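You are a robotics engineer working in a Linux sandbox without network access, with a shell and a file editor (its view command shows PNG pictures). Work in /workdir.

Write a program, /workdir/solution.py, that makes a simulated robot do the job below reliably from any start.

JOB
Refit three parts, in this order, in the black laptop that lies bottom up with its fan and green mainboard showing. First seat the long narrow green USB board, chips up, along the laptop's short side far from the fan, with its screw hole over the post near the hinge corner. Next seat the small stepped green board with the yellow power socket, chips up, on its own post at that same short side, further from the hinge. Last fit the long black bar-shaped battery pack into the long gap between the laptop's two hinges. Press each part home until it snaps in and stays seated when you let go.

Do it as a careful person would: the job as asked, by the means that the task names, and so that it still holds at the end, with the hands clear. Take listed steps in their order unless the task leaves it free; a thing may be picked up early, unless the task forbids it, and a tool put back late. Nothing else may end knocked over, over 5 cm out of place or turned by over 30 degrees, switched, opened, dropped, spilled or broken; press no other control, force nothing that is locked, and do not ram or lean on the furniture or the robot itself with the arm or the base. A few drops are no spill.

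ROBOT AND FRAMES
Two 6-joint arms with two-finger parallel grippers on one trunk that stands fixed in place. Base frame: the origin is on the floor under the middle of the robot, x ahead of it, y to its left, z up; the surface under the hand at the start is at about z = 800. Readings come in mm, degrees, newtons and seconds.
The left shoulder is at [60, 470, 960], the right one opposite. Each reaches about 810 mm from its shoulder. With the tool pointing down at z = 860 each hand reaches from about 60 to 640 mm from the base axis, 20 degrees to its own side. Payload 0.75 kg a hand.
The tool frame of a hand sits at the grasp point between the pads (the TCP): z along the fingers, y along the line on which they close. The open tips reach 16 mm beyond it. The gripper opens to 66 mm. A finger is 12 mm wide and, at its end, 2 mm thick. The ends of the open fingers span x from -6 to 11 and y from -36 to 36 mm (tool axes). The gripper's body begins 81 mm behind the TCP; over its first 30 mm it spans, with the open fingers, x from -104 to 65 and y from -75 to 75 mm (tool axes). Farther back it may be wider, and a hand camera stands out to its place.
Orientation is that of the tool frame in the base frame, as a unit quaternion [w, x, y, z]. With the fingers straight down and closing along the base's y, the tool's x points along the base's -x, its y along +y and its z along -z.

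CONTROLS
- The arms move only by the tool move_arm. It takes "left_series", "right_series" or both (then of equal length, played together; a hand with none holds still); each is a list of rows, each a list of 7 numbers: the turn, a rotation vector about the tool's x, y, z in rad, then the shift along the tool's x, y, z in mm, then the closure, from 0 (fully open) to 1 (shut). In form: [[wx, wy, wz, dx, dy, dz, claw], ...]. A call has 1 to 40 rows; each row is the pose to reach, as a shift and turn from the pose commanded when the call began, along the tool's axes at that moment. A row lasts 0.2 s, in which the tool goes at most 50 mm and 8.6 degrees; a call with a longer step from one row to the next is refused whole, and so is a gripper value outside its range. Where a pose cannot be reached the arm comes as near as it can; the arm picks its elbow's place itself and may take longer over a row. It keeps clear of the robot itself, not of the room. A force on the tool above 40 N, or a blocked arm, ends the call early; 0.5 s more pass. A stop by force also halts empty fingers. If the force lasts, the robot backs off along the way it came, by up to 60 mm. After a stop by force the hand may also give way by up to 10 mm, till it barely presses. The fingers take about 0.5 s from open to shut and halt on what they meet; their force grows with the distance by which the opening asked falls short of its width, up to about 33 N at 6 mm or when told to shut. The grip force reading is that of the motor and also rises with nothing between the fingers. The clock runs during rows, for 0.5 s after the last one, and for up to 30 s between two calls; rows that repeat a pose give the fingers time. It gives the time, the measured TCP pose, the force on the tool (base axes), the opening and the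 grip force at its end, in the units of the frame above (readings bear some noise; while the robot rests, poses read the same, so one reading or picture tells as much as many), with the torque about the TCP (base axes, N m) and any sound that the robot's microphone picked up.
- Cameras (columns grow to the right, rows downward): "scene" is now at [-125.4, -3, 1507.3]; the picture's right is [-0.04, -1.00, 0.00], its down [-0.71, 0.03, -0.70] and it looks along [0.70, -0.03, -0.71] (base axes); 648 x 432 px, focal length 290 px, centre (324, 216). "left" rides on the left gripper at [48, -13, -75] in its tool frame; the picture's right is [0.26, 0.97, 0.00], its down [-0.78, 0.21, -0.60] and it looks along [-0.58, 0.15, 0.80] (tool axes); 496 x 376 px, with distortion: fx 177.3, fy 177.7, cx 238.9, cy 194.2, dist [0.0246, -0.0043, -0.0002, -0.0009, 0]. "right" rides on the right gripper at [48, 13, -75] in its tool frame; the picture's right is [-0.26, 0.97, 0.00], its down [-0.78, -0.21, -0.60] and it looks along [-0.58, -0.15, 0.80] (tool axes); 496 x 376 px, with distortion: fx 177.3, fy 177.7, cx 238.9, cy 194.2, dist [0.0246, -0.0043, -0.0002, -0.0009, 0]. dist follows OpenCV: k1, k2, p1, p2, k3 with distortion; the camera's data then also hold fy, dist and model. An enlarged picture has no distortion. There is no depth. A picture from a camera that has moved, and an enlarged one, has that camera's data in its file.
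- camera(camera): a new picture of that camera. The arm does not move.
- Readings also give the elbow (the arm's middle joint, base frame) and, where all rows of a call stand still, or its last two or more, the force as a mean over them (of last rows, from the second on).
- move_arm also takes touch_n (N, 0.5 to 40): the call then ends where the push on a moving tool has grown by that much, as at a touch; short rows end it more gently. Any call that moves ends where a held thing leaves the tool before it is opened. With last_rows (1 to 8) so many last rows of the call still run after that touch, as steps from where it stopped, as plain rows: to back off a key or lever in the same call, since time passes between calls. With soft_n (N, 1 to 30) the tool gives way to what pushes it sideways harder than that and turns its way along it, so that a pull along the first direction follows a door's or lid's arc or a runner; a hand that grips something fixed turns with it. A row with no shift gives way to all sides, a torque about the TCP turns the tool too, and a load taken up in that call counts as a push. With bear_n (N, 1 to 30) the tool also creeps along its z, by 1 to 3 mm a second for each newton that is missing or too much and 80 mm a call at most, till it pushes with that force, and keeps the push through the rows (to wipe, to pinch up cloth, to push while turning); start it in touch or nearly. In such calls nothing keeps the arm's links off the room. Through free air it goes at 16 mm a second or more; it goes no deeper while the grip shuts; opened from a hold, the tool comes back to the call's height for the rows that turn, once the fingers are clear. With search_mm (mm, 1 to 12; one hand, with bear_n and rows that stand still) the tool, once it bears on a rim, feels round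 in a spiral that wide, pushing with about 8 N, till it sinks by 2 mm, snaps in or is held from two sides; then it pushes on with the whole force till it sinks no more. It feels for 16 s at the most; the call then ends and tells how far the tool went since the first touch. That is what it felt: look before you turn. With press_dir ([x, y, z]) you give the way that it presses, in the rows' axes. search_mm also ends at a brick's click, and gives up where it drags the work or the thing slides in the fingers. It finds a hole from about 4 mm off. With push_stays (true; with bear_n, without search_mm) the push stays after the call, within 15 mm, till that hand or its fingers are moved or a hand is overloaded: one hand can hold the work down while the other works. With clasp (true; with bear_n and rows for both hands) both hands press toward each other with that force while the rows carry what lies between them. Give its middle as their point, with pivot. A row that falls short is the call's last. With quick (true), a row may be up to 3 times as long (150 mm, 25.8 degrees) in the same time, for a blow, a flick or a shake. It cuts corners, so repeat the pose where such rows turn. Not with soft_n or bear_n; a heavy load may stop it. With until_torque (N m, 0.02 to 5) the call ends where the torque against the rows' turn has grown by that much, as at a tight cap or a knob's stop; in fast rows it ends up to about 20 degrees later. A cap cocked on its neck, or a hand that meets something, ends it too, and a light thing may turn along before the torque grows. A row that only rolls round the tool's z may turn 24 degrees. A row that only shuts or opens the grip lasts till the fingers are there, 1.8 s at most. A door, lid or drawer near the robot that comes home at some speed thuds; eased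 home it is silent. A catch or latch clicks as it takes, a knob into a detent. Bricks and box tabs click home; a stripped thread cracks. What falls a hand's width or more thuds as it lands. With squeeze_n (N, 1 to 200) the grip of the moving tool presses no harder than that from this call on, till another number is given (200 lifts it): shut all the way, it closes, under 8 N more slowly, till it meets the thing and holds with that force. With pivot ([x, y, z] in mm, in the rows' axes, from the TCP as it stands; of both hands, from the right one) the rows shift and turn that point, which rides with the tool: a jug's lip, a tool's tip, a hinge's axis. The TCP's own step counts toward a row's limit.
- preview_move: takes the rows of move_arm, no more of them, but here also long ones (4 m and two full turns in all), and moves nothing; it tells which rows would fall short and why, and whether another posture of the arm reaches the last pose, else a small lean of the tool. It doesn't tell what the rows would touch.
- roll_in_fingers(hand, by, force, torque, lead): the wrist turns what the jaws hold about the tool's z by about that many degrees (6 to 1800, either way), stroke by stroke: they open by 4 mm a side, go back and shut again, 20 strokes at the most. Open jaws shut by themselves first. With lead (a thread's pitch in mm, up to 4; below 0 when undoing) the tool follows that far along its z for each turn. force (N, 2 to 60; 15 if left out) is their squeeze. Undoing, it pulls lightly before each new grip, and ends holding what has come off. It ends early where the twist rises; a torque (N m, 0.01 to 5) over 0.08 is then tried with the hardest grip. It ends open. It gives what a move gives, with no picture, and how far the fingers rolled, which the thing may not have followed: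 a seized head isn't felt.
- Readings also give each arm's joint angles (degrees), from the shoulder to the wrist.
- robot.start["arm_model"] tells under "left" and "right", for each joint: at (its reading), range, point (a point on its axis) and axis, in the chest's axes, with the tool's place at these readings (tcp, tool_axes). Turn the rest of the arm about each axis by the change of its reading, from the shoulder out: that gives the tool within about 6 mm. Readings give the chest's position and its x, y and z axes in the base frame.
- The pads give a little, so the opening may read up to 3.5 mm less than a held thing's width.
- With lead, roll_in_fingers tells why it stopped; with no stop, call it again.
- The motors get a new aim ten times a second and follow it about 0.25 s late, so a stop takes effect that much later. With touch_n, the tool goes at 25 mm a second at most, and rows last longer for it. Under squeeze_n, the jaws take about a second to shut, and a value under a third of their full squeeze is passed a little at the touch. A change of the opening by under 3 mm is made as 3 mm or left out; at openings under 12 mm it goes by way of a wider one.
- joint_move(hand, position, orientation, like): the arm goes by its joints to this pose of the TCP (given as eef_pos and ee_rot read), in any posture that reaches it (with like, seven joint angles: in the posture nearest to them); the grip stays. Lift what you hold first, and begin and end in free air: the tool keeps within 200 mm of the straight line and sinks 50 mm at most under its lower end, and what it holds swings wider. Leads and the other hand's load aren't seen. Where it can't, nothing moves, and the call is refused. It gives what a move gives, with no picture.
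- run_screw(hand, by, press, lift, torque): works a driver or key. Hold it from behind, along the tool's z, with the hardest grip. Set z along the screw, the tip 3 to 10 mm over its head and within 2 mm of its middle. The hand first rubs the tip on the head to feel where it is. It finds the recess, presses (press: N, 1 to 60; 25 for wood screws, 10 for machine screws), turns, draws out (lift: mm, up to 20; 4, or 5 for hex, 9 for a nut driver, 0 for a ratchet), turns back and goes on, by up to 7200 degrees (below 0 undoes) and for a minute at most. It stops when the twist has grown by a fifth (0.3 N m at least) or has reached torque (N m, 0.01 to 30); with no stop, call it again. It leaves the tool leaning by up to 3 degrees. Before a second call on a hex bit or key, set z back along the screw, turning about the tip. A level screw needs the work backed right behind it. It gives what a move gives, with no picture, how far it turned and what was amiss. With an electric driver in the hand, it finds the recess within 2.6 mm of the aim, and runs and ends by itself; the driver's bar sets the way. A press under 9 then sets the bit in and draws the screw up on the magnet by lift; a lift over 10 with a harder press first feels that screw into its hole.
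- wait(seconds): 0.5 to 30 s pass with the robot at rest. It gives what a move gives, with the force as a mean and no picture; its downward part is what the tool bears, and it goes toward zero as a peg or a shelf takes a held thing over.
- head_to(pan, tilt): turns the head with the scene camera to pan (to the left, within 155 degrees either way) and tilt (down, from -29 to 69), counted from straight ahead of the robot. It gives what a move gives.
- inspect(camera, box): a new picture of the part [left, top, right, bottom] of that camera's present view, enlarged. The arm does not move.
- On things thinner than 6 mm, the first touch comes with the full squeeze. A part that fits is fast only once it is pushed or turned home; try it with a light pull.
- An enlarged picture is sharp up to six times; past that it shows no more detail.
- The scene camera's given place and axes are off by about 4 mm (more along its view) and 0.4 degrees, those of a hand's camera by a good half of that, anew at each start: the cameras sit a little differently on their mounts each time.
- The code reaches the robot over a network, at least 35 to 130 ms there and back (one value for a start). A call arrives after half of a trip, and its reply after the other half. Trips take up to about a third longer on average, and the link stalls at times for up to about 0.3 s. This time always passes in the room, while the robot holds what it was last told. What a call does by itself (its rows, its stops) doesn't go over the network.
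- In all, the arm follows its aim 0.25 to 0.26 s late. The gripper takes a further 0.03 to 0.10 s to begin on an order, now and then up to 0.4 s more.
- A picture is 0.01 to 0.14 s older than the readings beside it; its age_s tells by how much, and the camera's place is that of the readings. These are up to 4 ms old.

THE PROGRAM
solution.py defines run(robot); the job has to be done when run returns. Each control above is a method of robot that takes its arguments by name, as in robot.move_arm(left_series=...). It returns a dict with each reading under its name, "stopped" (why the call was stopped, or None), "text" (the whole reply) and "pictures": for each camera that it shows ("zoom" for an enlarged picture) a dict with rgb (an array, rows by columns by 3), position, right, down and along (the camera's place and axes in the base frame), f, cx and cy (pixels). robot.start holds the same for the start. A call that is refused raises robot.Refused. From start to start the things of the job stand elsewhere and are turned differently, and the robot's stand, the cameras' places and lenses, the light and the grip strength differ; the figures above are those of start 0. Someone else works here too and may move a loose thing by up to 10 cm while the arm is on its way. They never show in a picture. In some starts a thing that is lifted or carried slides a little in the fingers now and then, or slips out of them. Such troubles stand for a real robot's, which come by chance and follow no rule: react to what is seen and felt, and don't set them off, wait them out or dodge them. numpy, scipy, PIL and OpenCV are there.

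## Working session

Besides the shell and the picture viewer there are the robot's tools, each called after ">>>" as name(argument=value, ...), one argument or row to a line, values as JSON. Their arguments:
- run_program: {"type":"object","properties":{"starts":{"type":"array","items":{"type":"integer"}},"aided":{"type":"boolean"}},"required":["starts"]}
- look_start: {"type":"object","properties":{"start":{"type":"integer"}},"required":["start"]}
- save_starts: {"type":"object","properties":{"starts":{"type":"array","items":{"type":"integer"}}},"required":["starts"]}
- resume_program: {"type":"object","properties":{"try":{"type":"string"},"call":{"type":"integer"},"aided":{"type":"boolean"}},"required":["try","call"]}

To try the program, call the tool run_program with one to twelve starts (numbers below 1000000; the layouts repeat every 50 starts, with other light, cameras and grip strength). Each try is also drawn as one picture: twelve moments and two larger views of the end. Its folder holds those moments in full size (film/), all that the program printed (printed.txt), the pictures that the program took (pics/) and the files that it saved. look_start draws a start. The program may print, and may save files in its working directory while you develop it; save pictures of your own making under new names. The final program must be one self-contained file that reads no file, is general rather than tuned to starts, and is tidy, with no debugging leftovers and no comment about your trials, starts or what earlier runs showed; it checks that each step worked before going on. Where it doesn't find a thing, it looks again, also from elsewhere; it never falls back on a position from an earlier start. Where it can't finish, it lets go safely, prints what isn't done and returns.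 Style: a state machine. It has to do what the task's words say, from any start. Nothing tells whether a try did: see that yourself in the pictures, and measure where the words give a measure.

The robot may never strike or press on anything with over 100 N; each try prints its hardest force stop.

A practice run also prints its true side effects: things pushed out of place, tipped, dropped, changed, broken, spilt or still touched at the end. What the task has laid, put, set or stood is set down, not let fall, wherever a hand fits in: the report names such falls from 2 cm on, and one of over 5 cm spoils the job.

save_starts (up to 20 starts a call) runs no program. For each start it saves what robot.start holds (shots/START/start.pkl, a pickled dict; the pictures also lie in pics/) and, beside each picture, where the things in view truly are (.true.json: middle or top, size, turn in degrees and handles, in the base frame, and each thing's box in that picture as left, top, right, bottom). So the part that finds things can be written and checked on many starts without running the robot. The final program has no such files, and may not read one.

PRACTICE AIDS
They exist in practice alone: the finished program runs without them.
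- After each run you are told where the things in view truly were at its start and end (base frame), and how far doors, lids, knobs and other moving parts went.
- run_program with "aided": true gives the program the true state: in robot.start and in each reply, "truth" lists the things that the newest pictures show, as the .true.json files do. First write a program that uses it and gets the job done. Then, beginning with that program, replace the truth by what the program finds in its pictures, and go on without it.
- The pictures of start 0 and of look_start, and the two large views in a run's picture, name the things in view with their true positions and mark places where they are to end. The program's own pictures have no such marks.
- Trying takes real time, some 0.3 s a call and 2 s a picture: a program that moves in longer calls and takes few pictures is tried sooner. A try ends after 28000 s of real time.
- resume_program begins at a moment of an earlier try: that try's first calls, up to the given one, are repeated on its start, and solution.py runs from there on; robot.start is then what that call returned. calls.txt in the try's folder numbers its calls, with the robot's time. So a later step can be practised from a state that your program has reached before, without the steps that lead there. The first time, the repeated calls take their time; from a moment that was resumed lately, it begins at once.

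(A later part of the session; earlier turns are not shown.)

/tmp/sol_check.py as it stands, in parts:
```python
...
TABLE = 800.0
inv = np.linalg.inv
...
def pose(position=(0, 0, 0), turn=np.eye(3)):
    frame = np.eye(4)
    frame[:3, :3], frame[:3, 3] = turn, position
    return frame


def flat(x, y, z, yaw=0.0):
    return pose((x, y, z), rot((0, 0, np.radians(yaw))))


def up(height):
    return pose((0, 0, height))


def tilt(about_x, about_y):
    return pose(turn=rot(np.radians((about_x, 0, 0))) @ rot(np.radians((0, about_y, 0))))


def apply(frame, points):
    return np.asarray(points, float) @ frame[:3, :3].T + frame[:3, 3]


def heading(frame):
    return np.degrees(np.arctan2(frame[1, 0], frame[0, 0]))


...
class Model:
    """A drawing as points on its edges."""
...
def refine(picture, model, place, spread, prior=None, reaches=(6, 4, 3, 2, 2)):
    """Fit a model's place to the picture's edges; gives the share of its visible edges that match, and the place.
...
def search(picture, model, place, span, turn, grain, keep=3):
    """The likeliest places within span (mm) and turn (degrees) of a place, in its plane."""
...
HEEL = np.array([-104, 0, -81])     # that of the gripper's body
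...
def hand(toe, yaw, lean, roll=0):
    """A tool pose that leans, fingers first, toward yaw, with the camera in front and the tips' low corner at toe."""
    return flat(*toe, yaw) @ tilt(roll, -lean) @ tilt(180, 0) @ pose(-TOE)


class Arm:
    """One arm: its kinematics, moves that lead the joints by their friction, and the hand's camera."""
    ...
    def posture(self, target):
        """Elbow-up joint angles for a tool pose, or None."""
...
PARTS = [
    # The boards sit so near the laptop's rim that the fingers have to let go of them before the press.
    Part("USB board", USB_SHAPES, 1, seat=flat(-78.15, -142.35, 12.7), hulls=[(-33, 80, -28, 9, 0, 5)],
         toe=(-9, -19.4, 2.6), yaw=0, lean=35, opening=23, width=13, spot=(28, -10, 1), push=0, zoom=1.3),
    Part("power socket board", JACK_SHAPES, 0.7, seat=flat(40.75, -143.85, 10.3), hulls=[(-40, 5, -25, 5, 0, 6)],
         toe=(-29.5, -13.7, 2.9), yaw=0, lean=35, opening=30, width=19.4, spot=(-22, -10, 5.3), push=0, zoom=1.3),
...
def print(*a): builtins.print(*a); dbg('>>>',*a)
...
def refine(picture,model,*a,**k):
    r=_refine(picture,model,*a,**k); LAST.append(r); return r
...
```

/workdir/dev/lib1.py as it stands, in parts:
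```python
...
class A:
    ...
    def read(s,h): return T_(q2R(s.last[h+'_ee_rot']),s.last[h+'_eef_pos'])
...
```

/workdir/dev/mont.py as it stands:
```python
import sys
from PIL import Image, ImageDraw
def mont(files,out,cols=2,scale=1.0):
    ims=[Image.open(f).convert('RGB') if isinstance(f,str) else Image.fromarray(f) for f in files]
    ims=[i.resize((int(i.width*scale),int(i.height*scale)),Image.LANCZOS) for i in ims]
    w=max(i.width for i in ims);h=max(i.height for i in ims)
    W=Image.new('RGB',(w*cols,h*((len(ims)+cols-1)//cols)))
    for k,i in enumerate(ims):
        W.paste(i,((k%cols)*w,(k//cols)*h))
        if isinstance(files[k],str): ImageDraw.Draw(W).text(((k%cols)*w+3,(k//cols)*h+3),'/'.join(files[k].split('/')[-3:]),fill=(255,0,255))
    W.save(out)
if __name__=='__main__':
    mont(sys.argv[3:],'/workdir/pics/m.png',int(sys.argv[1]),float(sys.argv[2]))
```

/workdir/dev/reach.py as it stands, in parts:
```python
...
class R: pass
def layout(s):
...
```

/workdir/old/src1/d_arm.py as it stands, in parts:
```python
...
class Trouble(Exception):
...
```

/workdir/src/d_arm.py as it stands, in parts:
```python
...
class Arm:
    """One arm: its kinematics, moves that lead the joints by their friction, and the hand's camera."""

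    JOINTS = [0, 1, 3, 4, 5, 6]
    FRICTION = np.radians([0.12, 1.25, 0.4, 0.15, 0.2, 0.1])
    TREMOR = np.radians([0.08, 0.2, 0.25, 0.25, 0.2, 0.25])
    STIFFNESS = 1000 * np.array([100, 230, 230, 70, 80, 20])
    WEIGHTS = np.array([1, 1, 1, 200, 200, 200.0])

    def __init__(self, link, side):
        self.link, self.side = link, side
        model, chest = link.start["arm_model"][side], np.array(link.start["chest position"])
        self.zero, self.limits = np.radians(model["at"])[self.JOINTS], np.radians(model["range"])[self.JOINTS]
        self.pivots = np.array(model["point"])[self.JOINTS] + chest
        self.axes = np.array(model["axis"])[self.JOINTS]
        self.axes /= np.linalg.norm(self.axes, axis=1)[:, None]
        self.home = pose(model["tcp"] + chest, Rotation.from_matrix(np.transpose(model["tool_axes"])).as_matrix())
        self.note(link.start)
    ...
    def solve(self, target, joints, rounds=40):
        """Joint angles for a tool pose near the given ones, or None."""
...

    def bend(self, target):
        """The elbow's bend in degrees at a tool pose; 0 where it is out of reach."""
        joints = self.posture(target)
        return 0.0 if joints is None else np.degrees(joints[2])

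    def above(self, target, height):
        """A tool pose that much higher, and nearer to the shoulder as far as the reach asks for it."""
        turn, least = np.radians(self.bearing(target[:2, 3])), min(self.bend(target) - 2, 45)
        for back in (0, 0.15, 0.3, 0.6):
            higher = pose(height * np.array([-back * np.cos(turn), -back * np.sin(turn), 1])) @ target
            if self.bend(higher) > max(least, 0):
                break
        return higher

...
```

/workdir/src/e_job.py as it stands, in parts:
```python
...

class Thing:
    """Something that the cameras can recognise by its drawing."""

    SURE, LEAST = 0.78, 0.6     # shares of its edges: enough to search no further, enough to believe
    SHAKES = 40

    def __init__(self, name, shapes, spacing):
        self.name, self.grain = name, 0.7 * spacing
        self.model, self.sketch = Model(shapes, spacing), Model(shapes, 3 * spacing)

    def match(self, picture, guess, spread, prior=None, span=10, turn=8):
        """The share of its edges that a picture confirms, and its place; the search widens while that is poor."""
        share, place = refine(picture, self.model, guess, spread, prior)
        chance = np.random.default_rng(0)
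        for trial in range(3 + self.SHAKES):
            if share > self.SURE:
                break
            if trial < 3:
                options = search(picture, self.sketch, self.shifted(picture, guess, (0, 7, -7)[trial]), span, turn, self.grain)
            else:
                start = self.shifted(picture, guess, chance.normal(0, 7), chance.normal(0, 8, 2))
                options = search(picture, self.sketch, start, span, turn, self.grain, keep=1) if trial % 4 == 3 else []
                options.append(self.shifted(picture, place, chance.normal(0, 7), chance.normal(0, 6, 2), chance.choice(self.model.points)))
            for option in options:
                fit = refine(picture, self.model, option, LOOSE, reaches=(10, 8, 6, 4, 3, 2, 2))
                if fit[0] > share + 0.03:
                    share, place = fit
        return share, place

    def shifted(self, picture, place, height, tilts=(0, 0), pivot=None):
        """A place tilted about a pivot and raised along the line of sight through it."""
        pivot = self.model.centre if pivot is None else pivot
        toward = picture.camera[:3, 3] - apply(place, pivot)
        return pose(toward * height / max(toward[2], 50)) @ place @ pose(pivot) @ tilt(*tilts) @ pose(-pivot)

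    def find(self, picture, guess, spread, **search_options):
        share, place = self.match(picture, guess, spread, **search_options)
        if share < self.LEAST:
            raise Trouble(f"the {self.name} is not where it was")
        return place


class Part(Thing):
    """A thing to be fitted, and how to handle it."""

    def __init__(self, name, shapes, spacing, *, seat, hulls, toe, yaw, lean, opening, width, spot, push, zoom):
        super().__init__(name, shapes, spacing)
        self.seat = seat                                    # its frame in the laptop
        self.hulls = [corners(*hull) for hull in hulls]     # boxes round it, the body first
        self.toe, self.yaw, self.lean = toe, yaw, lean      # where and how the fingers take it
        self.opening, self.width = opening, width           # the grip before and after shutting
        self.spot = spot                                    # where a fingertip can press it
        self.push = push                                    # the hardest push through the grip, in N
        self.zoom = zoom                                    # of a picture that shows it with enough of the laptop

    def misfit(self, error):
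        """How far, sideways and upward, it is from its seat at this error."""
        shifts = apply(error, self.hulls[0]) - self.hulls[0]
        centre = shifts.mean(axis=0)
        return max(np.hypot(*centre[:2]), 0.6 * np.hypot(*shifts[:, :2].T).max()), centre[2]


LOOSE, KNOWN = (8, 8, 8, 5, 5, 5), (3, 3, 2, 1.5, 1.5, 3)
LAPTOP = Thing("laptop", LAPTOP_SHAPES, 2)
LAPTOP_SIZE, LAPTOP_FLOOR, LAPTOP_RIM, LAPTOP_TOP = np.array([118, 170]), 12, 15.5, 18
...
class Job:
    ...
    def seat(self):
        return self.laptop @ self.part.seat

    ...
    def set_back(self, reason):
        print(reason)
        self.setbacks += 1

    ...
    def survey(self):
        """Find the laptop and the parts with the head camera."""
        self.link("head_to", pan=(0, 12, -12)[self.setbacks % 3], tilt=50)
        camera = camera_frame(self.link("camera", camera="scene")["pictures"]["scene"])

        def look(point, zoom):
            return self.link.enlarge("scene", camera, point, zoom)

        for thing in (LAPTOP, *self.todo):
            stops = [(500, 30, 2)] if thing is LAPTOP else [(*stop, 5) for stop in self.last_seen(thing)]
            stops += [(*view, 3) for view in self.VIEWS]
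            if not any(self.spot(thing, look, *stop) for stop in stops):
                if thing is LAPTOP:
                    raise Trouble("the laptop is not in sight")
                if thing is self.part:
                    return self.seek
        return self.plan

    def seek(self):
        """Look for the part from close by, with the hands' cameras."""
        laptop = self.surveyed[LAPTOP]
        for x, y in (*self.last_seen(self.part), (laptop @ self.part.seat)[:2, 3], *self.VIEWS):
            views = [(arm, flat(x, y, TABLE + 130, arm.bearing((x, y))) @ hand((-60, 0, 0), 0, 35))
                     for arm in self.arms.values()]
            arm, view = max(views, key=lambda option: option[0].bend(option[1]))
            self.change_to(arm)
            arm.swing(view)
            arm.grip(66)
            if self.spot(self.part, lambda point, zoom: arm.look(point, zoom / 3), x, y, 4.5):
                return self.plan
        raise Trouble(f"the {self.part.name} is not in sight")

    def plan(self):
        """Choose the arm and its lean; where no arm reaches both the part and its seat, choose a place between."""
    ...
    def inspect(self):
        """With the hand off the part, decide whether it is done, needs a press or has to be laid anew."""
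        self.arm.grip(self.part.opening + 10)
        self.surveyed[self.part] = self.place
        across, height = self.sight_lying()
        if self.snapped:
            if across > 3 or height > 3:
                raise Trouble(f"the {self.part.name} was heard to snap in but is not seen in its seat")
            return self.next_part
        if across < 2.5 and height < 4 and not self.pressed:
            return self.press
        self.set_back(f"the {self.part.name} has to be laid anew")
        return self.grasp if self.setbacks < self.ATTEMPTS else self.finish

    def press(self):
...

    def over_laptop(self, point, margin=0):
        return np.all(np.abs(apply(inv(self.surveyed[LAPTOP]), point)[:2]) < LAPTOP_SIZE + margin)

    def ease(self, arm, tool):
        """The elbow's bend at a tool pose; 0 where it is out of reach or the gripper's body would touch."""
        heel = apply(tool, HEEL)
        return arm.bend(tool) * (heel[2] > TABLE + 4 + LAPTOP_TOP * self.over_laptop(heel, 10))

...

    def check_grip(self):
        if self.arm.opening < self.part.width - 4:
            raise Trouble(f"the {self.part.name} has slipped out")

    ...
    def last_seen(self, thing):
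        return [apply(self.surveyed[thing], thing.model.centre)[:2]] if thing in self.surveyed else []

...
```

```bash
cd /workdir; ./sm 023 12 | cut -c1-200 | head -40; cat > dev/t1.py <<'E'
import sys; sys.path.insert(0,'dev')
from reach import *
for s in (11,12,4,14,16,18):
    arms,P=layout(s); A=arms['right']; U,J,B=PARTS
    if s==11: print(np.degrees(A.limits))
    place=P['lap']@J.seat
    g=place@hand(J.toe,0,41); print(s,'grasp',np.degrees(A.posture(g)).round())
    for turn in (0,20,-20,40,-40):
        for lean in (35,40):
            t=place@hand(J.spot,turn,lean)
            r=[A.posture(up(h)@t) for h in (0,15)]
            print('  ',turn,lean,[None if x is None else np.degrees(x).round() for x in r], apply(t,HEEL).round())
E
python3 dev/t1.py
```

```text
#### 12
spot bat 12 None 0.28*10
plan right lean 35 False [101, 75]
  (6) 21 g 0.87 [-1.7 -0.1 -1.1] [0.6 -0.3 0.1] F [-7.85 -8.28 4.02] 13.2
 !! 39.1 move_arm ['stopped in row 5 (right hand): the held thing left the tool; the commanded pose is now the measured one'] None
  (0) 21 g 0.87 [-1.7 -0.1 -1.1] [0.6 -0.3 0.1] F [-7.85 -8.28 4.02] 13.2
== recover 39.1 usb
plan right lean 35 False [101, 75]
  (6) 36 g 0.85 [-0.1 -0.1 -0.7] [-0.4 -0 -0.1] F [-9.61 -10.02 3.92] 13.2
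  (9) 45 s 0.83 0.95 [-0.5 -0.1 3] [-0.1 0.2 0.2] toe [-9.1 -19.5 1.9] F [-4.27 -4.69 3.47] 13.2
  (1) 46 s 0.81 0.95 [-0 0 -0.4] [-0.1 -0.1 0.1] toe [-9.3 -20.4 28.5] F [3.63 3.75 -7.36] 33.0
== press 105.4 usb
  (1) 47 s 0.85*4 0.95 [-0 0 -0.3] [-0.7 0 0.2] toe [26.9 -12.7 13.5] F [-15.01 -15.97 3.49] 33.0
   push 4:9 *snap* 7:12.12 2:7.24
  (1) 48 s 0.84 0.95 [-0 0 -0.2] [-0.4 -0 0.2] toe [29.2 -8.9 27.1] F [2.28 1 -8.11] 33.0
plan right lean 41 False [71, 46]
  (7) 56 g 0.82 [-0.5 -0.2 -1.1] [1.6 0.8 1.5] F [-10.92 -8.85 4.3] 19.6
  (9) 65 s 0.80 0.81 [-0.8 -0.5 3.3] [-0.7 -0.1 -0.1] toe [-30 -13.6 1.6] F [14.23 13.37 -0.75] 19.6
  (1) 66 s 0.82 0.83 [0.5 0 1.4] [-0.2 -2 2.4] toe [-29.8 -14.3 29.8] F [8.23 7.29 -7.48] 39.6
== press 181.3 jack
>>> press: the way is out of reach
== recover 181.3 jack
plan right lean 41 False [48, 46]
  (1) 74 s 0.81 0.84*4 [-0.2 0.2 3.6] [-2 -2.1 2.3] toe [-34.9 -0.9 64.4] F [0.39 0.73 3.13] 39.6
== press 211.1 jack
>>> press: the way is out of reach
== recover 211.1 jack
plan right lean 41 False [48, 45]
  (1) 82 s 0.81 0.84*4 [-0.4 0.1 3.7] [-2.1 -2.1 2.2] toe [-43.6 -2.3 60.9] F [4.92 6.09 4.74] 39.6
== press 238.2 jack
>>> press: the way is out of reach
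== recover 238.2 jack
plan right lean 41 False [48, 46]
  (1) 90 s 0.79 0.84*4 [-0.3 0.2 3.8] [-1.9 -2.2 2.4] toe [-35.9 0.2 64.9] F [-8.75 -8.49 2.11] 39.6
== press 264.6 jack
>>> press: the way is out of reach
== recover 264.6 jack
plan right lean 41 False [48, 46]
  (1) 98 s 0.81 0.85*4 [-0.2 0.2 3.7] [-1.9 -2.1 2.4] toe [-34.6 1.1 62.6] F [-22.09 -21.93 -0.23] 39.6
== press 291.2 jack
[[-175.  175.]
 [-104.   70.]
 [   2.  178.]
 [-175.  175.]
 [-105.  126.]
 [-175.  175.]]
11 grasp [  34.   59.   47.  -16.   34. -156.]
   0 35 [array([  33.,   69.,   24.,  -10.,   53., -163.]), array([  33.,   69.,   22.,   -9.,   55., -164.])] [ 546. -145.  837.]
   0 40 [array([  34.,   62.,   40.,  -14.,   39., -159.]), array([  34.,   61.,   39.,  -13.,   41., -159.])] [ 545. -145.  825.]
   20 35 [array([ 29.,  69.,  25.,   8.,  52., 166.]), array([ 29.,  68.,  24.,   7.,  54., 167.])] [ 570. -186.  837.]
   20 40 [array([ 29.,  62.,  41.,  11.,  38., 163.]), array([ 29.,  61.,  40.,  11.,  40., 163.])] [ 569. -187.  825.]
   -20 35 [None, None] [537. -97. 837.]
   -20 40 [None, None] [536. -97. 825.]
   40 35 [None, None] [ 607. -217.  837.]
   40 40 [None, None] [ 606. -218.  825.]
   -40 35 [None, None] [546. -50. 837.]
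   -40 40 [None, None] [545. -49. 825.]
12 grasp [  45.   61.   44.  -34.   45. -126.]
   0 35 [None, None] [481. -57. 837.]
   0 40 [array([  44.,   64.,   36.,  -30.,   50., -130.]), array([  44.,   63.,   36.,  -29.,   51., -131.])] [479. -57. 825.]
   20 35 [array([  40.,   61.,   40.,  -10.,   45., -164.]), array([  40.,   60.,   39.,   -9.,   47., -164.])] [ 495. -103.  837.]
   20 40 [array([  40.,   57.,   50.,  -14.,   34., -159.]), array([  40.,   56.,   49.,  -13.,   36., -160.])] [ 494. -104.  825.]
   -20 35 [None, None] [482.  -9. 837.]
   -20 40 [None, None] [481.  -9. 825.]
   40 35 [array([ 36.,  61.,  40.,  10.,  45., 163.]), array([ 36.,  60.,  39.,  10.,  47., 163.])] [ 525. -141.  837.]
   40 40 [array([ 35.,  58.,  50.,  14.,  34., 158.]), array([ 35.,  56.,  49.,  14.,  36., 159.])] [ 524. -142.  825.]
   -40 35 [None, None] [500.  36. 837.]
   -40 40 [None, None] [499.  37. 825.]
4 grasp [  40.   62.   42.  -28.   42. -137.]
   0 35 [None, None] [514. -87. 837.]
   0 40 [array([  40.,   66.,   33.,  -24.,   47., -141.]), array([  40.,   65.,   32.,  -24.,   49., -142.])] [512. -88. 825.]
   20 35 [None, None] [ 532. -132.  837.]
   20 40 [array([  36.,   61.,   43.,   -4.,   36., -174.]), array([  36.,   60.,   43.,   -4.,   38., -174.])] [ 531. -133.  825.]
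   -20 35 [None, None] [512. -39. 837.]
   -20 40 [None, None] [511. -39. 825.]
   40 35 [None, None] [ 564. -168.  837.]
   40 40 [array([ 31.,  63.,  38.,  20.,  42., 149.]), array([ 31.,  62.,  37.,  19.,  44., 149.])] [ 563. -169.  825.]
   -40 35 [None, None] [527.   7. 837.]
   -40 40 [None, None] [526.   7. 825.]
14 grasp [  38.   62.   41.  -19.   38. -152.]
   0 35 [None, None] [ 531. -107.  837.]
   0 40 [array([  38.,   67.,   31.,  -16.,   45., -155.]), array([  38.,   66.,   30.,  -16.,   46., -155.])] [ 530. -107.  825.]
   20 35 [None, None] [ 555. -148.  837.]
   20 40 [array([ 33.,  65.,  35.,   7.,  40., 169.]), array([ 33.,  64.,  35.,   7.,  42., 170.])] [ 554. -149.  825.]
   -20 35 [None, None] [522. -59. 837.]
   -20 40 [None, None] [521. -59. 825.]
   40 35 [None, None] [ 592. -179.  837.]
   40 40 [None, None] [ 591. -180.  825.]
   -40 35 [None, None] [531. -12. 837.]
   -40 40 [None, None] [530. -11. 825.]
16 grasp [  53.   64.   38.  -38.   56. -114.]
   0 35 [None, None] [424.   4. 837.]
   0 40 [array([  52.,   68.,   28.,  -35.,   61., -119.]), array([  52.,   68.,   27.,  -34.,   62., -120.])] [423.   4. 825.]
   20 35 [array([  48.,   60.,   42.,  -20.,   47., -144.]), array([  48.,   59.,   41.,  -19.,   49., -145.])] [434. -43. 837.]
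   20 40 [array([  49.,   57.,   51.,  -28.,   39., -137.]), array([  49.,   56.,   50.,  -27.,   40., -138.])] [433. -44. 825.]
   -20 35 [None, None] [431.  52. 837.]
   -20 40 [None, None] [430.  52. 825.]
   40 35 [None, None] [460. -84. 837.]
   40 40 [None, None] [459. -85. 825.]
   -40 35 [None, None] [454.  94. 837.]
   -40 40 [None, None] [453.  95. 825.]
18 grasp [  54.   64.   37.  -40.   62. -106.]
   0 35 [None, None] [413.  13. 837.]
   0 40 [array([  54.,   68.,   28.,  -37.,   66., -110.]), array([  54.,   67.,   27.,  -37.,   67., -111.])] [411.  13. 825.]
   20 35 [array([  50.,   58.,   47.,  -26.,   49., -131.]), array([  50.,   57.,   46.,  -26.,   50., -132.])] [416. -36. 837.]
   20 40 [array([  51.,   55.,   54.,  -35.,   42., -123.]), array([  51.,   54.,   54.,  -34.,   44., -125.])] [415. -36. 825.]
   -20 35 [None, None] [426.  59. 837.]
   -20 40 [None, None] [425.  59. 825.]
   40 35 [array([  46.,   53.,   56.,  -11.,   37., -161.]), array([  46.,   52.,   56.,  -11.,   39., -162.])] [436. -80. 837.]
   40 40 [array([  46.,   51.,   63.,  -17.,   28., -156.]), array([  46.,   49.,   63.,  -16.,   29., -157.])] [434. -80. 825.]
   -40 35 [None, None] [454.  98. 837.]
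   -40 40 [None, None] [453.  99. 825.]
```

```bash
cd /workdir; cat > dev/t2.py <<'E'
import sys; sys.path.insert(0,'dev')
from reach import *
U,J,B=PARTS
def f(A,t):
    j=A.posture(t); return '   --    ' if j is None else '%4d %4d'%tuple(np.degrees(j[[2,5]]).round())
for s in range(20):
    arms,P=layout(s); A=arms['right']; Lf=arms['left']
    if 'lap' not in P: print(s,'?'); continue
    L=P['lap']
    rel=lambda k: ('%5d %5d %4d'%(*(inv(L)@P[k])[:2,3],heading(inv(L)@P[k]))) if k in P else ' '*16
    print('%2d'%s,'%3d %4d %4d'%(L[0,3],L[1,3],heading(L)),'|',rel('usb'),rel('jack'),rel('bat'),'| U',f(A,P['usb']@hand(U.toe,0,35)) if 'usb' in P else '',f(A,L@U.seat@hand(U.toe,0,35)),'| J',f(A,P['jack']@hand(J.toe,0,41)) if 'jack' in P else '',f(A,L@J.seat@hand(J.toe,0,41)),'| B',f(Lf,P['bat']@hand(B.toe,-90,25)) if 'bat' in P else '',f(Lf,L@B.seat@hand(B.toe,-90,25)), A.pivots[1].round())
E
python3 dev/t2.py
```

```text
 0 495   77   -1 |   -53  -267    1   104  -256    1  -170    20    1 | U  118  -78   95  -86 | J   93  -94   81  -91 | B  111  111   95  112 [  60. -470.  960.]
 1 470  110    3 |   -93  -194   -3    65  -195   -3  -190   100   -3 | U  106  -78   93  -89 | J   83  -91   77  -94 | B  135   91  105  113 [  60. -470.  960.]
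 2 523  130   -3 |   -71  -273    3    87  -257    3  -198     9    3 | U  109  -83   75  -93 | J   83  -98   58 -100 | B  119  101   98  101 [  60. -470.  960.]
 3 534  197   -3 |   -81  -291    3    76  -275    3  -208    -7    3 | U   99  -87   46 -101 | J   72 -102    --     | B  126   91  105   90 [  60. -470.  960.]
 4 599   88   12 |  -156  -199  -11     0  -224  -11  -206   107  -11 | U  101  -93   75 -126 | J   70 -111   42 -137 | B  110  100   70  128 [  60. -470.  960.]
 5 461   73  -10 |   -32  -222   10   122  -184   10  -197    40   10 | U  116  -74   93  -73 | J   94  -86   86  -77 | B  127  103  101  100 [  60. -470.  960.]
 6 518  128   12 |  -124  -195  -11    32  -221  -11  -173   110  -11 | U   99  -87   83 -110 | J   72 -102   59 -119 | B  126   91   98  123 [  60. -470.  960.]
 7 513   98   -3 |   -63  -241    3    94  -225    3  -190    42    3 | U  109  -83   86  -89 | J   83  -98   71  -95 | B  119  101   95  106 [  60. -470.  960.]
 8 574   79    9 |  -132  -249   -9    25  -269   -9  -192    55   -9 | U  110  -90   84 -116 | J   80 -109   57 -126 | B  101  109   75  127 [  60. -470.  960.]
 9 569  102   -9 |   -38  -252    9   115  -216    9  -199    13    9 | U  101  -93   70  -91 | J   70 -111   54  -99 | B  110  100   81   97 [  60. -470.  960.]
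10 520  130   15 |  -136  -190  -14    19  -224  -14  -170   118  -14 | U   99  -87   82 -116 | J   71 -102   56 -125 | B  126   91   97  128 [  60. -470.  960.]
11 606   41   19 |  -190  -175  -19   -38  -223  -19  -196   134  -19 | U  110  -90   81 -149 | J   80 -109   47 -156 | B  101  109   51  147 [  60. -470.  960.]
12 578  112    8 |  -125  -236   -8    32  -250   -8  -195    65   -8 | U  101  -93   74 -115 | J   70 -111   44 -126 | B  110  100   81  119 [  60. -470.  960.]
13 511  154    0 |   -74  -293    0    85  -285    0  -186    -4    0 | U  109  -83   72  -96 | J   83  -98   52 -104 | B  119  101  104  101 [  60. -470.  960.]
14 591   79   19 |  -172  -169  -19   -19  -216  -19  -178   140  -19 | U  101  -93   77 -143 | J   70 -111   41 -152 | B  110  100   68  142 [  60. -470.  960.]
15 491  102   -1 |   -49  -242    1   109  -231    1  -166    45    1 | U  109  -83   90  -87 | J   83  -98   75  -93 | B  119  101  100  108 [  60. -470.  960.]
16 539  162    2 |   -60  -249   -2    97  -247   -2  -162    43   -2 | U   90  -96   65 -103 | J   56 -114   38 -114 | B  116   91   99  102 [  60. -470.  960.]
17 491  111   -8 |   -68  -262    8    88  -232    8  -219     8    8 | U  116  -74   82  -82 | J   94  -86   71  -87 | B  127  103  102   97 [  60. -470.  960.]
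18 548  153   -6 |   -35  -247    6   121  -223    6  -176    28    6 | U   90  -96   60  -96 | J   56 -114   37 -106 | B  116   91   95   94 [  60. -470.  960.]
19 480  135   10 |  -134  -202  -10    22  -225  -10  -188   102  -10 | U  106  -78   88 -102 | J   83  -91   67 -110 | B  135   91  107  121 [  60. -470.  960.]
```

```bash
cd /workdir; cp -r src old/src3; python3 - <<'E'
import re
p='src/d_arm.py'; s=open(p).read()
old=s[s.index('    def bend(self, target):'):s.index('    def above(self')]
new='''    def bend(self, *targets, joints=None):
        """The elbow's least bend in degrees on the way through some tool poses; 0 where that is out of reach."""
        least = np.pi
        for target in targets:
            joints = self.posture(target) if joints is None else self.solve(target, joints, 80)
            if joints is None or np.abs(self.limits - joints[:, None]).min() < self.MARGIN:
                return 0.0
            least = min(least, joints[2])
        return np.degrees(least)

'''
s=s.replace(old,new)
s=s.replace("    WEIGHTS = np.array([1, 1, 1, 200, 200, 200.0])\n","    WEIGHTS = np.array([1, 1, 1, 200, 200, 200.0])\n    MARGIN = np.radians(2.5)\n")
open(p,'w').write(s)

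p='src/e_job.py'; s=open(p).read()
old=s[s.index('class Thing:'):s.index('class Part(Thing)')]
new='''class Thing:
    """Something that the cameras can recognise by its drawing."""

    SURE, LEAST = 0.78, 0.6     # shares of its edges: enough to search no further, enough to believe

    def __init__(self, name, shapes, spacing):
        self.name, self.grain = name, 0.7 * spacing
        self.model, self.sketch = Model(shapes, spacing), Model(shapes, 3 * spacing)

    def find(self, picture, guess, spread, **options):
        share, place = self.match(picture, guess, spread, **options)
        if share < self.LEAST:
            raise Trouble(f"the {self.name} is not where it was")
        return place

    def match(self, picture, guess, spread, prior=None, span=10, turn=8):
        """The share of its edges that a picture confirms, and its place; the search widens while that is poor."""
        share, place = refine(picture, self.model, guess, spread, prior)
        chance = np.random.default_rng(0)
        for trial in range(43):
            if share > self.SURE or trial >= 3 and share > self.LEAST + 0.1:
                break
            if trial < 3:
                start = self.shifted(picture, guess, self.model.centre, (0, 7, -7)[trial], 0, 0)
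                starts = search(picture, self.sketch, start, span, turn, self.grain)
            elif trial % 4 == 3:
                start = self.shifted(picture, guess, self.model.centre, *chance.normal(0, (7, 8, 8)))
                starts = search(picture, self.sketch, start, span, turn, self.grain, keep=1)
            else:
                starts = [self.shifted(picture, place, chance.choice(self.model.points), *chance.normal(0, (7, 6, 6)))]
            for start in starts:
                fit = refine(picture, self.model, start, LOOSE, reaches=(10, 8, 6, 4, 3, 2, 2))
                if fit[0] > share + 0.03:
                    share, place = fit
        return share, place

    @staticmethod
    def shifted(picture, place, pivot, height, about_x, about_y):
        """A place tilted about a pivot and raised along the line of sight through it."""
        toward = picture.camera[:3, 3] - apply(place, pivot)
        tilted = place @ pose(pivot) @ tilt(about_x, about_y) @ pose(-pivot)
        return pose(toward * height / max(toward[2], 50)) @ tilted


'''
s=s.replace(old,new)
old=s[s.index('    def ease(self'):s.index('    def check_grip')]
new='''    def ease(self, arm, *tools, joints=None):
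        """The elbow's least bend through some tool poses; 0 where out of reach or the gripper's body would touch."""
        for tool in tools:
            heel = apply(tool, HEEL)
            if heel[2] < TABLE + 4 + LAPTOP_TOP * self.over_laptop(heel, 10):
                return 0.0
        return arm.bend(*tools, joints=joints)

    def choose_grasp(self, start, end):
        """The ease, arm and grasp that best take the part from one place to another."""
        part, options = self.part, []
        for arm in self.arms.values():
            for lean in (15, 25, 30, 35, 38, 41):
                grasp = hand(part.toe, part.yaw, lean)
                ease = self.ease(arm, start @ grasp, end @ grasp)
                options.append(((min(ease, self.EASY), -abs(lean - part.lean), ease), arm, grasp))
        merit, arm, grasp = max(options, key=lambda option: option[0])
        return merit[0], arm, grasp

'''
s=s.replace(old,new)
open(p,'w').write(s)
E
grep -n "ease(" src/e_job.py; cat dev/conv.py | head -40; cat dev/wrong.py | head -40
```

```text
242:    def release(self):
269:        tip = max(tips, key=lambda option: min(self.ease(arm, self.place @ option), self.EASY + 10))
381:    def ease(self, arm, *tools, joints=None):
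395:                ease = self.ease(arm, start @ grasp, end @ grasp)
import sys,time; sys.path.insert(0,'/workdir/dev')
import crop
from crop import *
import re
rng=np.random.default_rng(1)
def approach_pics(run):
    out=[];on=False
    F=fits(run)
    for k,f in enumerate(F):
        if f[4]<900 and F[k-1][4]>900 or (f[4]<900 and f[1]!='laptop' and F[k-1][1]=='laptop' and F[k-2][1]!=f[1]): out.append(f)
    return out
if __name__=='__main__':
    crop.Thing.SHAKES=int(sys.argv[1]); tl=float(sys.argv[2])
    res={}
    for run in ['023_start18','023_start5','023_start4','023_start11','023_start12']:
        for f in approach_pics(run)[:4]:
            if f[2]<.65: continue
            T=TH[f[1]]; p,M=load(run,f); p.camera=inv(M); 
            for k in range(3):
                a=rng.uniform(0,6.28); c=T.model.centre
                g=pose(c)@flat(*rng.uniform(-15,15,2),rng.uniform(-12,12),rng.uniform(-5,5))@tilt(tl*np.cos(a),tl*np.sin(a))@pose(-c)
                t=time.time(); s,P=T.match(p,g,LOOSE,span=45,turn=15); t=time.time()-t
                d=np.linalg.norm(apply(P,T.model.points)-T.model.points,axis=1).max()
                res.setdefault(T.name,[]).append((d<4,s>.6 and d>=4,t))
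    for k,v in res.items(): v=np.array(v); print(sys.argv[1:],k,len(v),'ok',v[:,0].sum(),'false',v[:,1].sum(),'t %.1f max %.1f'%(v[:,2].mean(),v[:,2].max()))
    f=[f for f in fits('023_start16') if f[0]==31][0]; p,M=load('023_start16',f); p.camera=inv(M); T=TH[f[1]]
    s,P=T.match(p,inv(pose((-3.8,-13,-2.3),rot(np.radians([-2.3,5.8,-3.1])))),LOOSE,span=45,turn=15); print(s,P[:3,3],np.degrees(rotvec(P)))
import sys; sys.path.insert(0,'/workdir/dev')
from crop import *
rng=np.random.default_rng(0)
runs=[r.split('/')[-1] for a in sys.argv[2:] for r in sorted(glob.glob(f'/workdir/runs/{a}*'))]
for key in sys.argv[1].split(','):
    T=TH[ALIAS[key]]; W={'near':[],'far':[]}; G=[]
    for run in runs:
        F=[f for f in fits(run) if f[1]==T.name and f[2]>.62 and f[4]<900]
        for f in F[:2]+F[2::7]:
            p,M=load(run,f); g,M=refine(p,T.model,M,LOOSE); G.append(g)
            for dz in (0,8):
              for o in search(p,T.sketch,M@up(dz),50,20,T.grain,keep=6):
                s,M2=refine(p,T.model,o,LOOSE,reaches=(10,8,6,4,3,2,2))
                d=np.linalg.norm(apply(M2,T.model.points)-apply(M,T.model.points),axis=1).max()
                if d>3: W['near' if d<12 else 'far'].append((round(s,2),run[4:],f[0],round(d,1),int(f[4])))
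    print(key,'good',np.percentile(G,[0,10,50]).round(2))
    for k in W: print('  ',k,len(W[k]),[tuple(map(str,w)) for w in sorted(W[k],reverse=True)[:5]].__repr__().replace("'",""))
```

```bash
cd /workdir; python3 - <<'E'
p='src/e_job.py'; s=open(p).read()
def rep(a,b,n=1):
    global s
    assert s.count(a)==n,(a,s.count(a))
    s=s.replace(a,b)
rep('''    def over_laptop(self, point, margin=0):
        return np.all(np.abs(apply(inv(self.surveyed[LAPTOP]), point)[:2]) < LAPTOP_SIZE + margin)
''','''    def over_laptop(self, point, margin=0):
        return np.all(np.abs(apply(inv(self.laptop), point)[:2]) < LAPTOP_SIZE + margin)
''')
rep('''            if heel[2] < TABLE + 4 + LAPTOP_TOP * self.over_laptop(heel, 10):''','''            if apply(inv(self.laptop), heel)[2] < 4 + LAPTOP_TOP * self.over_laptop(heel, 10):''')
rep('''        tip = max(tips, key=lambda option: min(self.ease(arm, self.place @ option), self.EASY + 10))
''','''        tip = max(tips, key=lambda option: min(self.ease(arm, self.seat @ option, joints=arm.joints), self.EASY + 10))
''')
rep('''    def choose_grasp(self, start, end):
        """The ease, arm and grasp that best take the part from one place to another."""
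        part, options = self.part, []
        for arm in self.arms.values():
''','''    def choose_grasp(self, start, end, arms=None):
        """The ease, arm and grasp that best take the part from one place to another."""
        part, options = self.part, []
        for arm in arms or self.arms.values():
''')
rep('''        self.set_back(f"the {self.part.name} has to be laid anew")
''','''        self.set_back(f"the {self.part.name} has to be laid anew")
        self.grasp_pose = self.choose_grasp(self.place, self.seat, [self.arm])[2]
''')
rep('''                if thing is self.part:
                    return self.seek
''','''                if thing is self.part:
                    return self.seek
            self.laptop = self.surveyed[LAPTOP]
''')
rep('''        laptop = self.surveyed[LAPTOP]
        for x, y in (*self.last_seen(self.part), (laptop @ self.part.seat)[:2, 3], *self.VIEWS):''','''        for x, y in (*self.last_seen(self.part), self.seat[:2, 3], *self.VIEWS):''')
open(p,'w').write(s)
E
cat > dev/t3.py <<'E'
import sys; sys.path.insert(0,'dev')
from reach import *
U,J,B=PARTS
class Fake(Job):
    def change_to(self,arm): self.arm=arm
rng=np.random.default_rng(0)
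def test(s,L=None):
    arms,P=layout(s); r=R(); r.start=arms['left'].link.start; job=Fake(r)
    L=P['lap'] if L is None else L
    job.surveyed={LAPTOP:L,U:P['usb'],J:P['jack'],B:P['bat']}; out=''
    while job.todo:
        try:
            job.plan(); tag=''
            if job.relayed:
                tag='relay %s %d>'%(job.arm.side[0],job.ease(job.arm,job.place@job.grasp_pose,job.berth@job.grasp_pose)); job.surveyed[job.part]=job.berth; job.plan()
            A=job.arm; g=job.grasp_pose; part=job.part
            j=A.posture(job.seat@g)
            tips = [hand(part.spot, part.yaw + turn, lean) for turn in (0, 20, -20, 40, -40) for lean in (part.lean, 40)]
            e=[job.ease(A,job.seat@t,joints=j) for t in tips]; k=int(np.argmax(np.minimum(e,60)))
            out+=' | %s%s%s l%d e%d p%d(%d)'%(tag,'AGAIN ' if job.relayed else '',A.side[0],round(np.degrees(np.arccos(-g[2,2]))),job.ease(A,job.place@g,job.seat@g),e[k],k)
        except Trouble as t: out+=' | '+str(t)
        job.todo.pop(0); job.berth=None
    print('%2d'%s,'%3d %4d %4d'%(L[0,3],L[1,3],heading(L)),out)
if sys.argv[1]=='a':
    for s in range(20): test(s)
else:
    for k in range(25):
        s=rng.choice([3,4,11,14,16,18]); L=layout(s)[1]['lap']
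        test(s,flat(L[0,3]+rng.uniform(-10,25),L[1,3]+rng.uniform(-10,25),800,rng.uniform(-20,22)))
E
time python3 dev/t3.py a; python3 dev/t3.py b
```

```text
 0 495   77   -1  | r l35 e95 p87(0) | r l35 e77 p74(0) | l l25 e94 p95(0)
 1 470  110    3  | r l35 e92 p84(0) | r l35 e73 p70(0) | l l25 e105 p105(0)
 2 523  130   -3  | r l35 e75 p65(0) | r l35 e52 p63(2) | l l25 e97 p98(0)
 3 534  197   -3  | r l41 e50 p61(6) | relay r 66>l l35 e58 p62(1) | l l25 e104 p104(0)
 4 599   88   12  | r l35 e75 p60(0) | r l41 e41 p32(1) | l l25 e69 p70(0)
 5 461   73  -10  | r l35 e93 p88(0) | r l35 e84 p82(0) | l l25 e100 p101(0)
 6 518  128   12  | r l35 e83 p71(0) | r l35 e51 p62(3) | l l25 e97 p98(0)
 7 513   98   -3  | r l35 e86 p77(0) | r l35 e67 p64(0) | l l25 e94 p95(0)
 8 574   79    9  | r l35 e83 p71(0) | r l38 e53 p59(3) | l l25 e75 p76(0)
 9 569  102   -9  | r l35 e70 p60(0) | r l38 e51 p60(2) | l l25 e81 p81(0)
10 520  130   15  | r l35 e82 p69(0) | r l38 e51 p58(3) | l l25 e97 p98(0)
11 606   41   19  | r l35 e80 p66(0) | r l41 e47 p39(1) | l l25 e50 p72(1)
12 578  112    8  | r l35 e74 p60(0) | r l41 e44 p49(3) | l l25 e81 p82(0)
13 511  154    0  | r l35 e71 p61(0) | r l41 e52 p63(3) | l l25 e104 p104(0)
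14 591   79   19  | r l35 e76 p62(0) | r l41 e40 p31(1) | l l25 e67 p69(0)
15 491  102   -1  | r l35 e89 p81(0) | r l35 e71 p68(0) | l l25 e100 p100(0)
16 539  162    2  | r l35 e65 p65(2) | r l41 e37 p50(3) | l l25 e99 p99(0)
17 491  111   -8  | r l35 e81 p75(0) | r l35 e67 p65(0) | l l25 e101 p101(0)
18 548  153   -6  | r l35 e59 p64(2) | r l41 e36 p63(7) | l l25 e95 p95(0)
19 480  135   10  | r l35 e87 p77(0) | r l35 e61 p62(1) | l l25 e106 p107(0)
18 547  144  -19  | r l41 e44 p61(3) | relay r 52>l l35 e61 p64(1) | l l25 e90 p90(0)
14 609  100    5  | r l35 e69 p60(1) | r l41 e34 p41(3) | l l25 e70 p71(0)
18 557  175   14  | r l35 e59 p59(3) | the power socket board is out of reach | l l25 e96 p97(0)
16 529  182  -18  | relay r 61>l l35 e90 p92(0) | relay r 52>l l35 e76 p74(0) | l l25 e100 p99(0)
16 535  182    2  | r l35 e58 p65(3) | relay r 52>l l41 e48 p62(5) | l l25 e103 p103(0)
16 539  166  -18  | relay r 65>l l35 e85 p87(0) | relay r 52>l l35 e69 p67(0) | l l25 e95 p95(0)
 3 547  209    5  | r l41 e51 p58(7) | relay r 66>l l41 e50 p63(5) | l l25 e103 p104(0)
 3 537  221   21  | r l38 e50 p41(3) | the power socket board is out of reach | l l25 e106 p107(0)
11 618   55   -3  | r l35 e76 p65(0) | r l38 e50 p61(3) | l l25 e55 p67(1)
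16 533  177    2  | r l35 e60 p61(2) | relay r 52>l l41 e47 p62(5) | l l25 e102 p103(0)
11 613   62   19  | r l35 e74 p66(1) | r l41 e35 p0(0) | l l25 e55 p75(1)
 4 601   98   -6  | r l35 e67 p68(2) | r l41 e43 p62(7) | l l25 e71 p71(0)
16 540  165   17  | r l35 e67 p65(3) | the power socket board is out of reach | l l25 e98 p99(0)
14 588   90  -16  | r l35 e63 p70(2) | r l41 e48 p64(3) | l l25 e71 p71(0)
11 623   39   16  | r l35 e77 p63(0) | r l41 e42 p33(1) | l l30 e52 p66(1)
16 531  163  -13  | r l41 e49 p63(3) | relay r 52>l l35 e63 p62(0) | l l25 e99 p99(0)
18 565  151  -17  | r l41 e38 p66(6) | relay r 52>l l35 e55 p60(4) | l l25 e87 p87(0)
11 610   37  -16  | r l35 e75 p67(0) | r l35 e57 p67(2) | l l25 e50 p63(2)
14 591   92  -11  | r l35 e67 p60(1) | r l41 e49 p62(3) | l l25 e72 p72(0)
14 613   81  -15  | r l35 e61 p67(2) | r l41 e43 p62(6) | l l25 e60 p60(0)
14 613   84   20  | r l35 e69 p59(1) | the power socket board is out of reach | l l25 e61 p63(0)
14 598   83    6  | r l35 e76 p63(0) | r l41 e48 p52(3) | l l25 e69 p70(0)
11 629   47   11  | r l35 e76 p62(0) | r l41 e42 p33(1) | l l30 e54 p66(1)
18 555  161   13  | r l35 e65 p64(3) | the power socket board is out of reach | l l25 e95 p95(0)
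 3 549  211   19  | r l38 e51 p43(3) | the power socket board is out of reach | l l25 e102 p103(0)
real	0m14.789s
user	0m14.875s
sys	0m0.060s
```

```bash
cd /workdir; cat > dev/t4.py <<'E'
import sys; sys.path.insert(0,'dev')
from reach import *
U,J,B=PARTS
for s in range(20):
    arms,P=layout(s); L=P['lap']; S=(L@J.seat@pose(J.toe))[:2,3]
    print('%2d'%s,'usb',P['usb'][:2,3].round(),round(heading(P['usb']),1),'lap-usb',(L-P['usb'])[:2,3].round(),round(heading(L)),'jackseat',S.round(),'dR %d dL %d'%(np.hypot(*(S-(60,-470))),np.hypot(*(S-(60,470)))),'r %d'%np.hypot(*S))
E
python3 dev/t4.py
```

```text
 0 usb [ 437. -190.] 0.0 lap-usb [ 58. 266.] -1 jackseat [503. -81.] dR 590 dL 707 r 509
 1 usb [387. -90.] 0.0 lap-usb [ 83. 200.] 3 jackseat [489. -47.] dR 602 dL 671 r 491
 2 usb [ 437. -140.] 0.0 lap-usb [ 86. 270.] -3 jackseat [526. -28.] dR 642 dL 681 r 526
 3 usb [437. -90.] 0.0 lap-usb [ 97. 286.] -3 jackseat [537.  39.] dR 697 dL 642 r 538
 4 usb [ 487. -140.] 0.0 lap-usb [112. 228.] 12 jackseat [643. -64.] dR 710 dL 790 r 645
 5 usb [ 387. -140.] 0.0 lap-usb [ 74. 212.] -11 jackseat [442. -84.] dR 543 dL 672 r 449
 6 usb [437. -90.] 0.0 lap-usb [ 81. 218.] 12 jackseat [562. -24.] dR 671 dL 703 r 562
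 7 usb [ 437. -140.] 0.0 lap-usb [ 76. 238.] -3 jackseat [516. -60.] dR 613 dL 699 r 519
 8 usb [ 487. -190.] 0.0 lap-usb [ 87. 268.] 10 jackseat [612. -74.] dR 679 dL 775 r 616
 9 usb [ 487. -140.] 0.0 lap-usb [ 82. 242.] -10 jackseat [553. -55.] dR 644 dL 720 r 555
10 usb [437. -90.] 0.0 lap-usb [ 83. 220.] 15 jackseat [572. -19.] dR 681 dL 707 r 571
11 usb [ 487. -190.] 0.0 lap-usb [119. 230.] 20 jackseat [ 670. -103.] dR 712 dL 837 r 678
12 usb [ 487. -140.] 0.0 lap-usb [ 91. 252.] 8 jackseat [611. -42.] dR 697 dL 752 r 612
13 usb [ 437. -140.] 0.0 lap-usb [ 74. 294.] 0 jackseat [522.  -4.] dR 656 dL 661 r 522
14 usb [ 487. -140.] 0.0 lap-usb [104. 218.] 20 jackseat [655. -65.] dR 720 dL 800 r 658
15 usb [ 437. -140.] 0.0 lap-usb [ 54. 242.] -1 jackseat [499. -56.] dR 603 dL 685 r 502
16 usb [487. -90.] 0.0 lap-usb [ 52. 252.] 2 jackseat [556.   5.] dR 686 dL 679 r 555
17 usb [ 387. -140.] 0.0 lap-usb [104. 250.] -8 jackseat [480. -47.] dR 596 dL 665 r 482
18 usb [487. -90.] 0.0 lap-usb [ 61. 242.] -6 jackseat [543.  -5.] dR 670 dL 677 r 542
19 usb [387. -90.] 0.0 lap-usb [ 93. 224.] 11 jackseat [521. -18.] dR 646 dL 671 r 521
```

```bash
cd /workdir; cat > dev/t5.py <<'E'
import sys; sys.path.insert(0,'dev')
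from reach import *
U,J,B=PARTS
arms,P=layout(0); rng=np.random.default_rng(0)
Arm.MARGIN=np.radians(1.5)
res=[]
for k in range(150):
    st=np.array([437,-140])+50*rng.integers(-1,2,2)
    L=flat(*(st+(rng.uniform(50,120),rng.uniform(200,295))),800,rng.uniform(-12,20))
    S=L@J.seat
    r=[]
    for roll in (0,6,12):
        r.append(max(arms['right'].bend(S@hand(J.toe,0,41,roll)),arms['left'].bend(S@hand(J.toe,0,41,-roll))))
    r.append(arms['right'].bend(S@hand((-17,-5,3),90,43)))
    res.append(r)
    if r[0]<33: print(L[:2,3].round(),round(heading(L)),np.round(r))
res=np.array(res); print((res<33).mean(0),(res<20).mean(0))
print(arms['right'].pivots, arms['right'].home[:3,3])
E
python3 dev/t5.py
```

```text
[607. 150.] 3 [0. 0. 0. 0.]
[572. 160.] 13 [ 0.  0. 30.  0.]
[597. 103.] 19 [ 0. 30. 36.  0.]
[570. 197.] 13 [ 0.  0. 38.  0.]
[579. 172.] 17 [0. 0. 0. 0.]
[592. 156.] 2 [ 0.  0. 34.  0.]
[578. 155.] -4 [ 0. 40. 48.  0.]
[585. 190.] 12 [0. 0. 0. 0.]
[577. 203.] 15 [ 0.  0. 32.  0.]
[578. 180.] 5 [ 0. 32. 43.  0.]
[554. 167.] 4 [ 0. 38. 48.  0.]
[583. 134.] 18 [ 0.  0. 31.  0.]
[0.08       0.06666667 0.04       0.5       ] [0.08       0.05333333 0.02       0.48      ]
[[  60.1 -470.   912.1]
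 [  60.1 -470.   960.1]
 [ 136.6 -404.6 1248.9]
 [ 286.2 -276.5 1213.9]
 [ 361.  -212.5 1196.4]
 [ 360.1 -213.3 1091.6]] [ 359.3 -213.9  996.6]
```

```bash
cd /workdir; ls runs/023_start4 | grep -v '^v' ; ls runs/023_start4/film; ls pics | tail -20
```

```text
calls.txt
film
film.png
fits.pkl
log.txt
pics
printed.txt
solution.py
00_0s.png
01_20s.png
02_32s.png
03_49s.png
04_67s.png
05_85s.png
06_96s.png
07_114s.png
08_134s.png
09_164s.png
10_184s.png
11_210s.png
m.png
m1.png
m2.png
p.png
```

```bash
cd /workdir; python3 dev/mont.py 2 1 runs/023_start4/film/0{5,6,7}_*.png runs/023_start4/film/10_*.png; python3 -c "
from PIL import Image; print(Image.open('pics/m.png').size)"
```

```text
(1280, 800)
```

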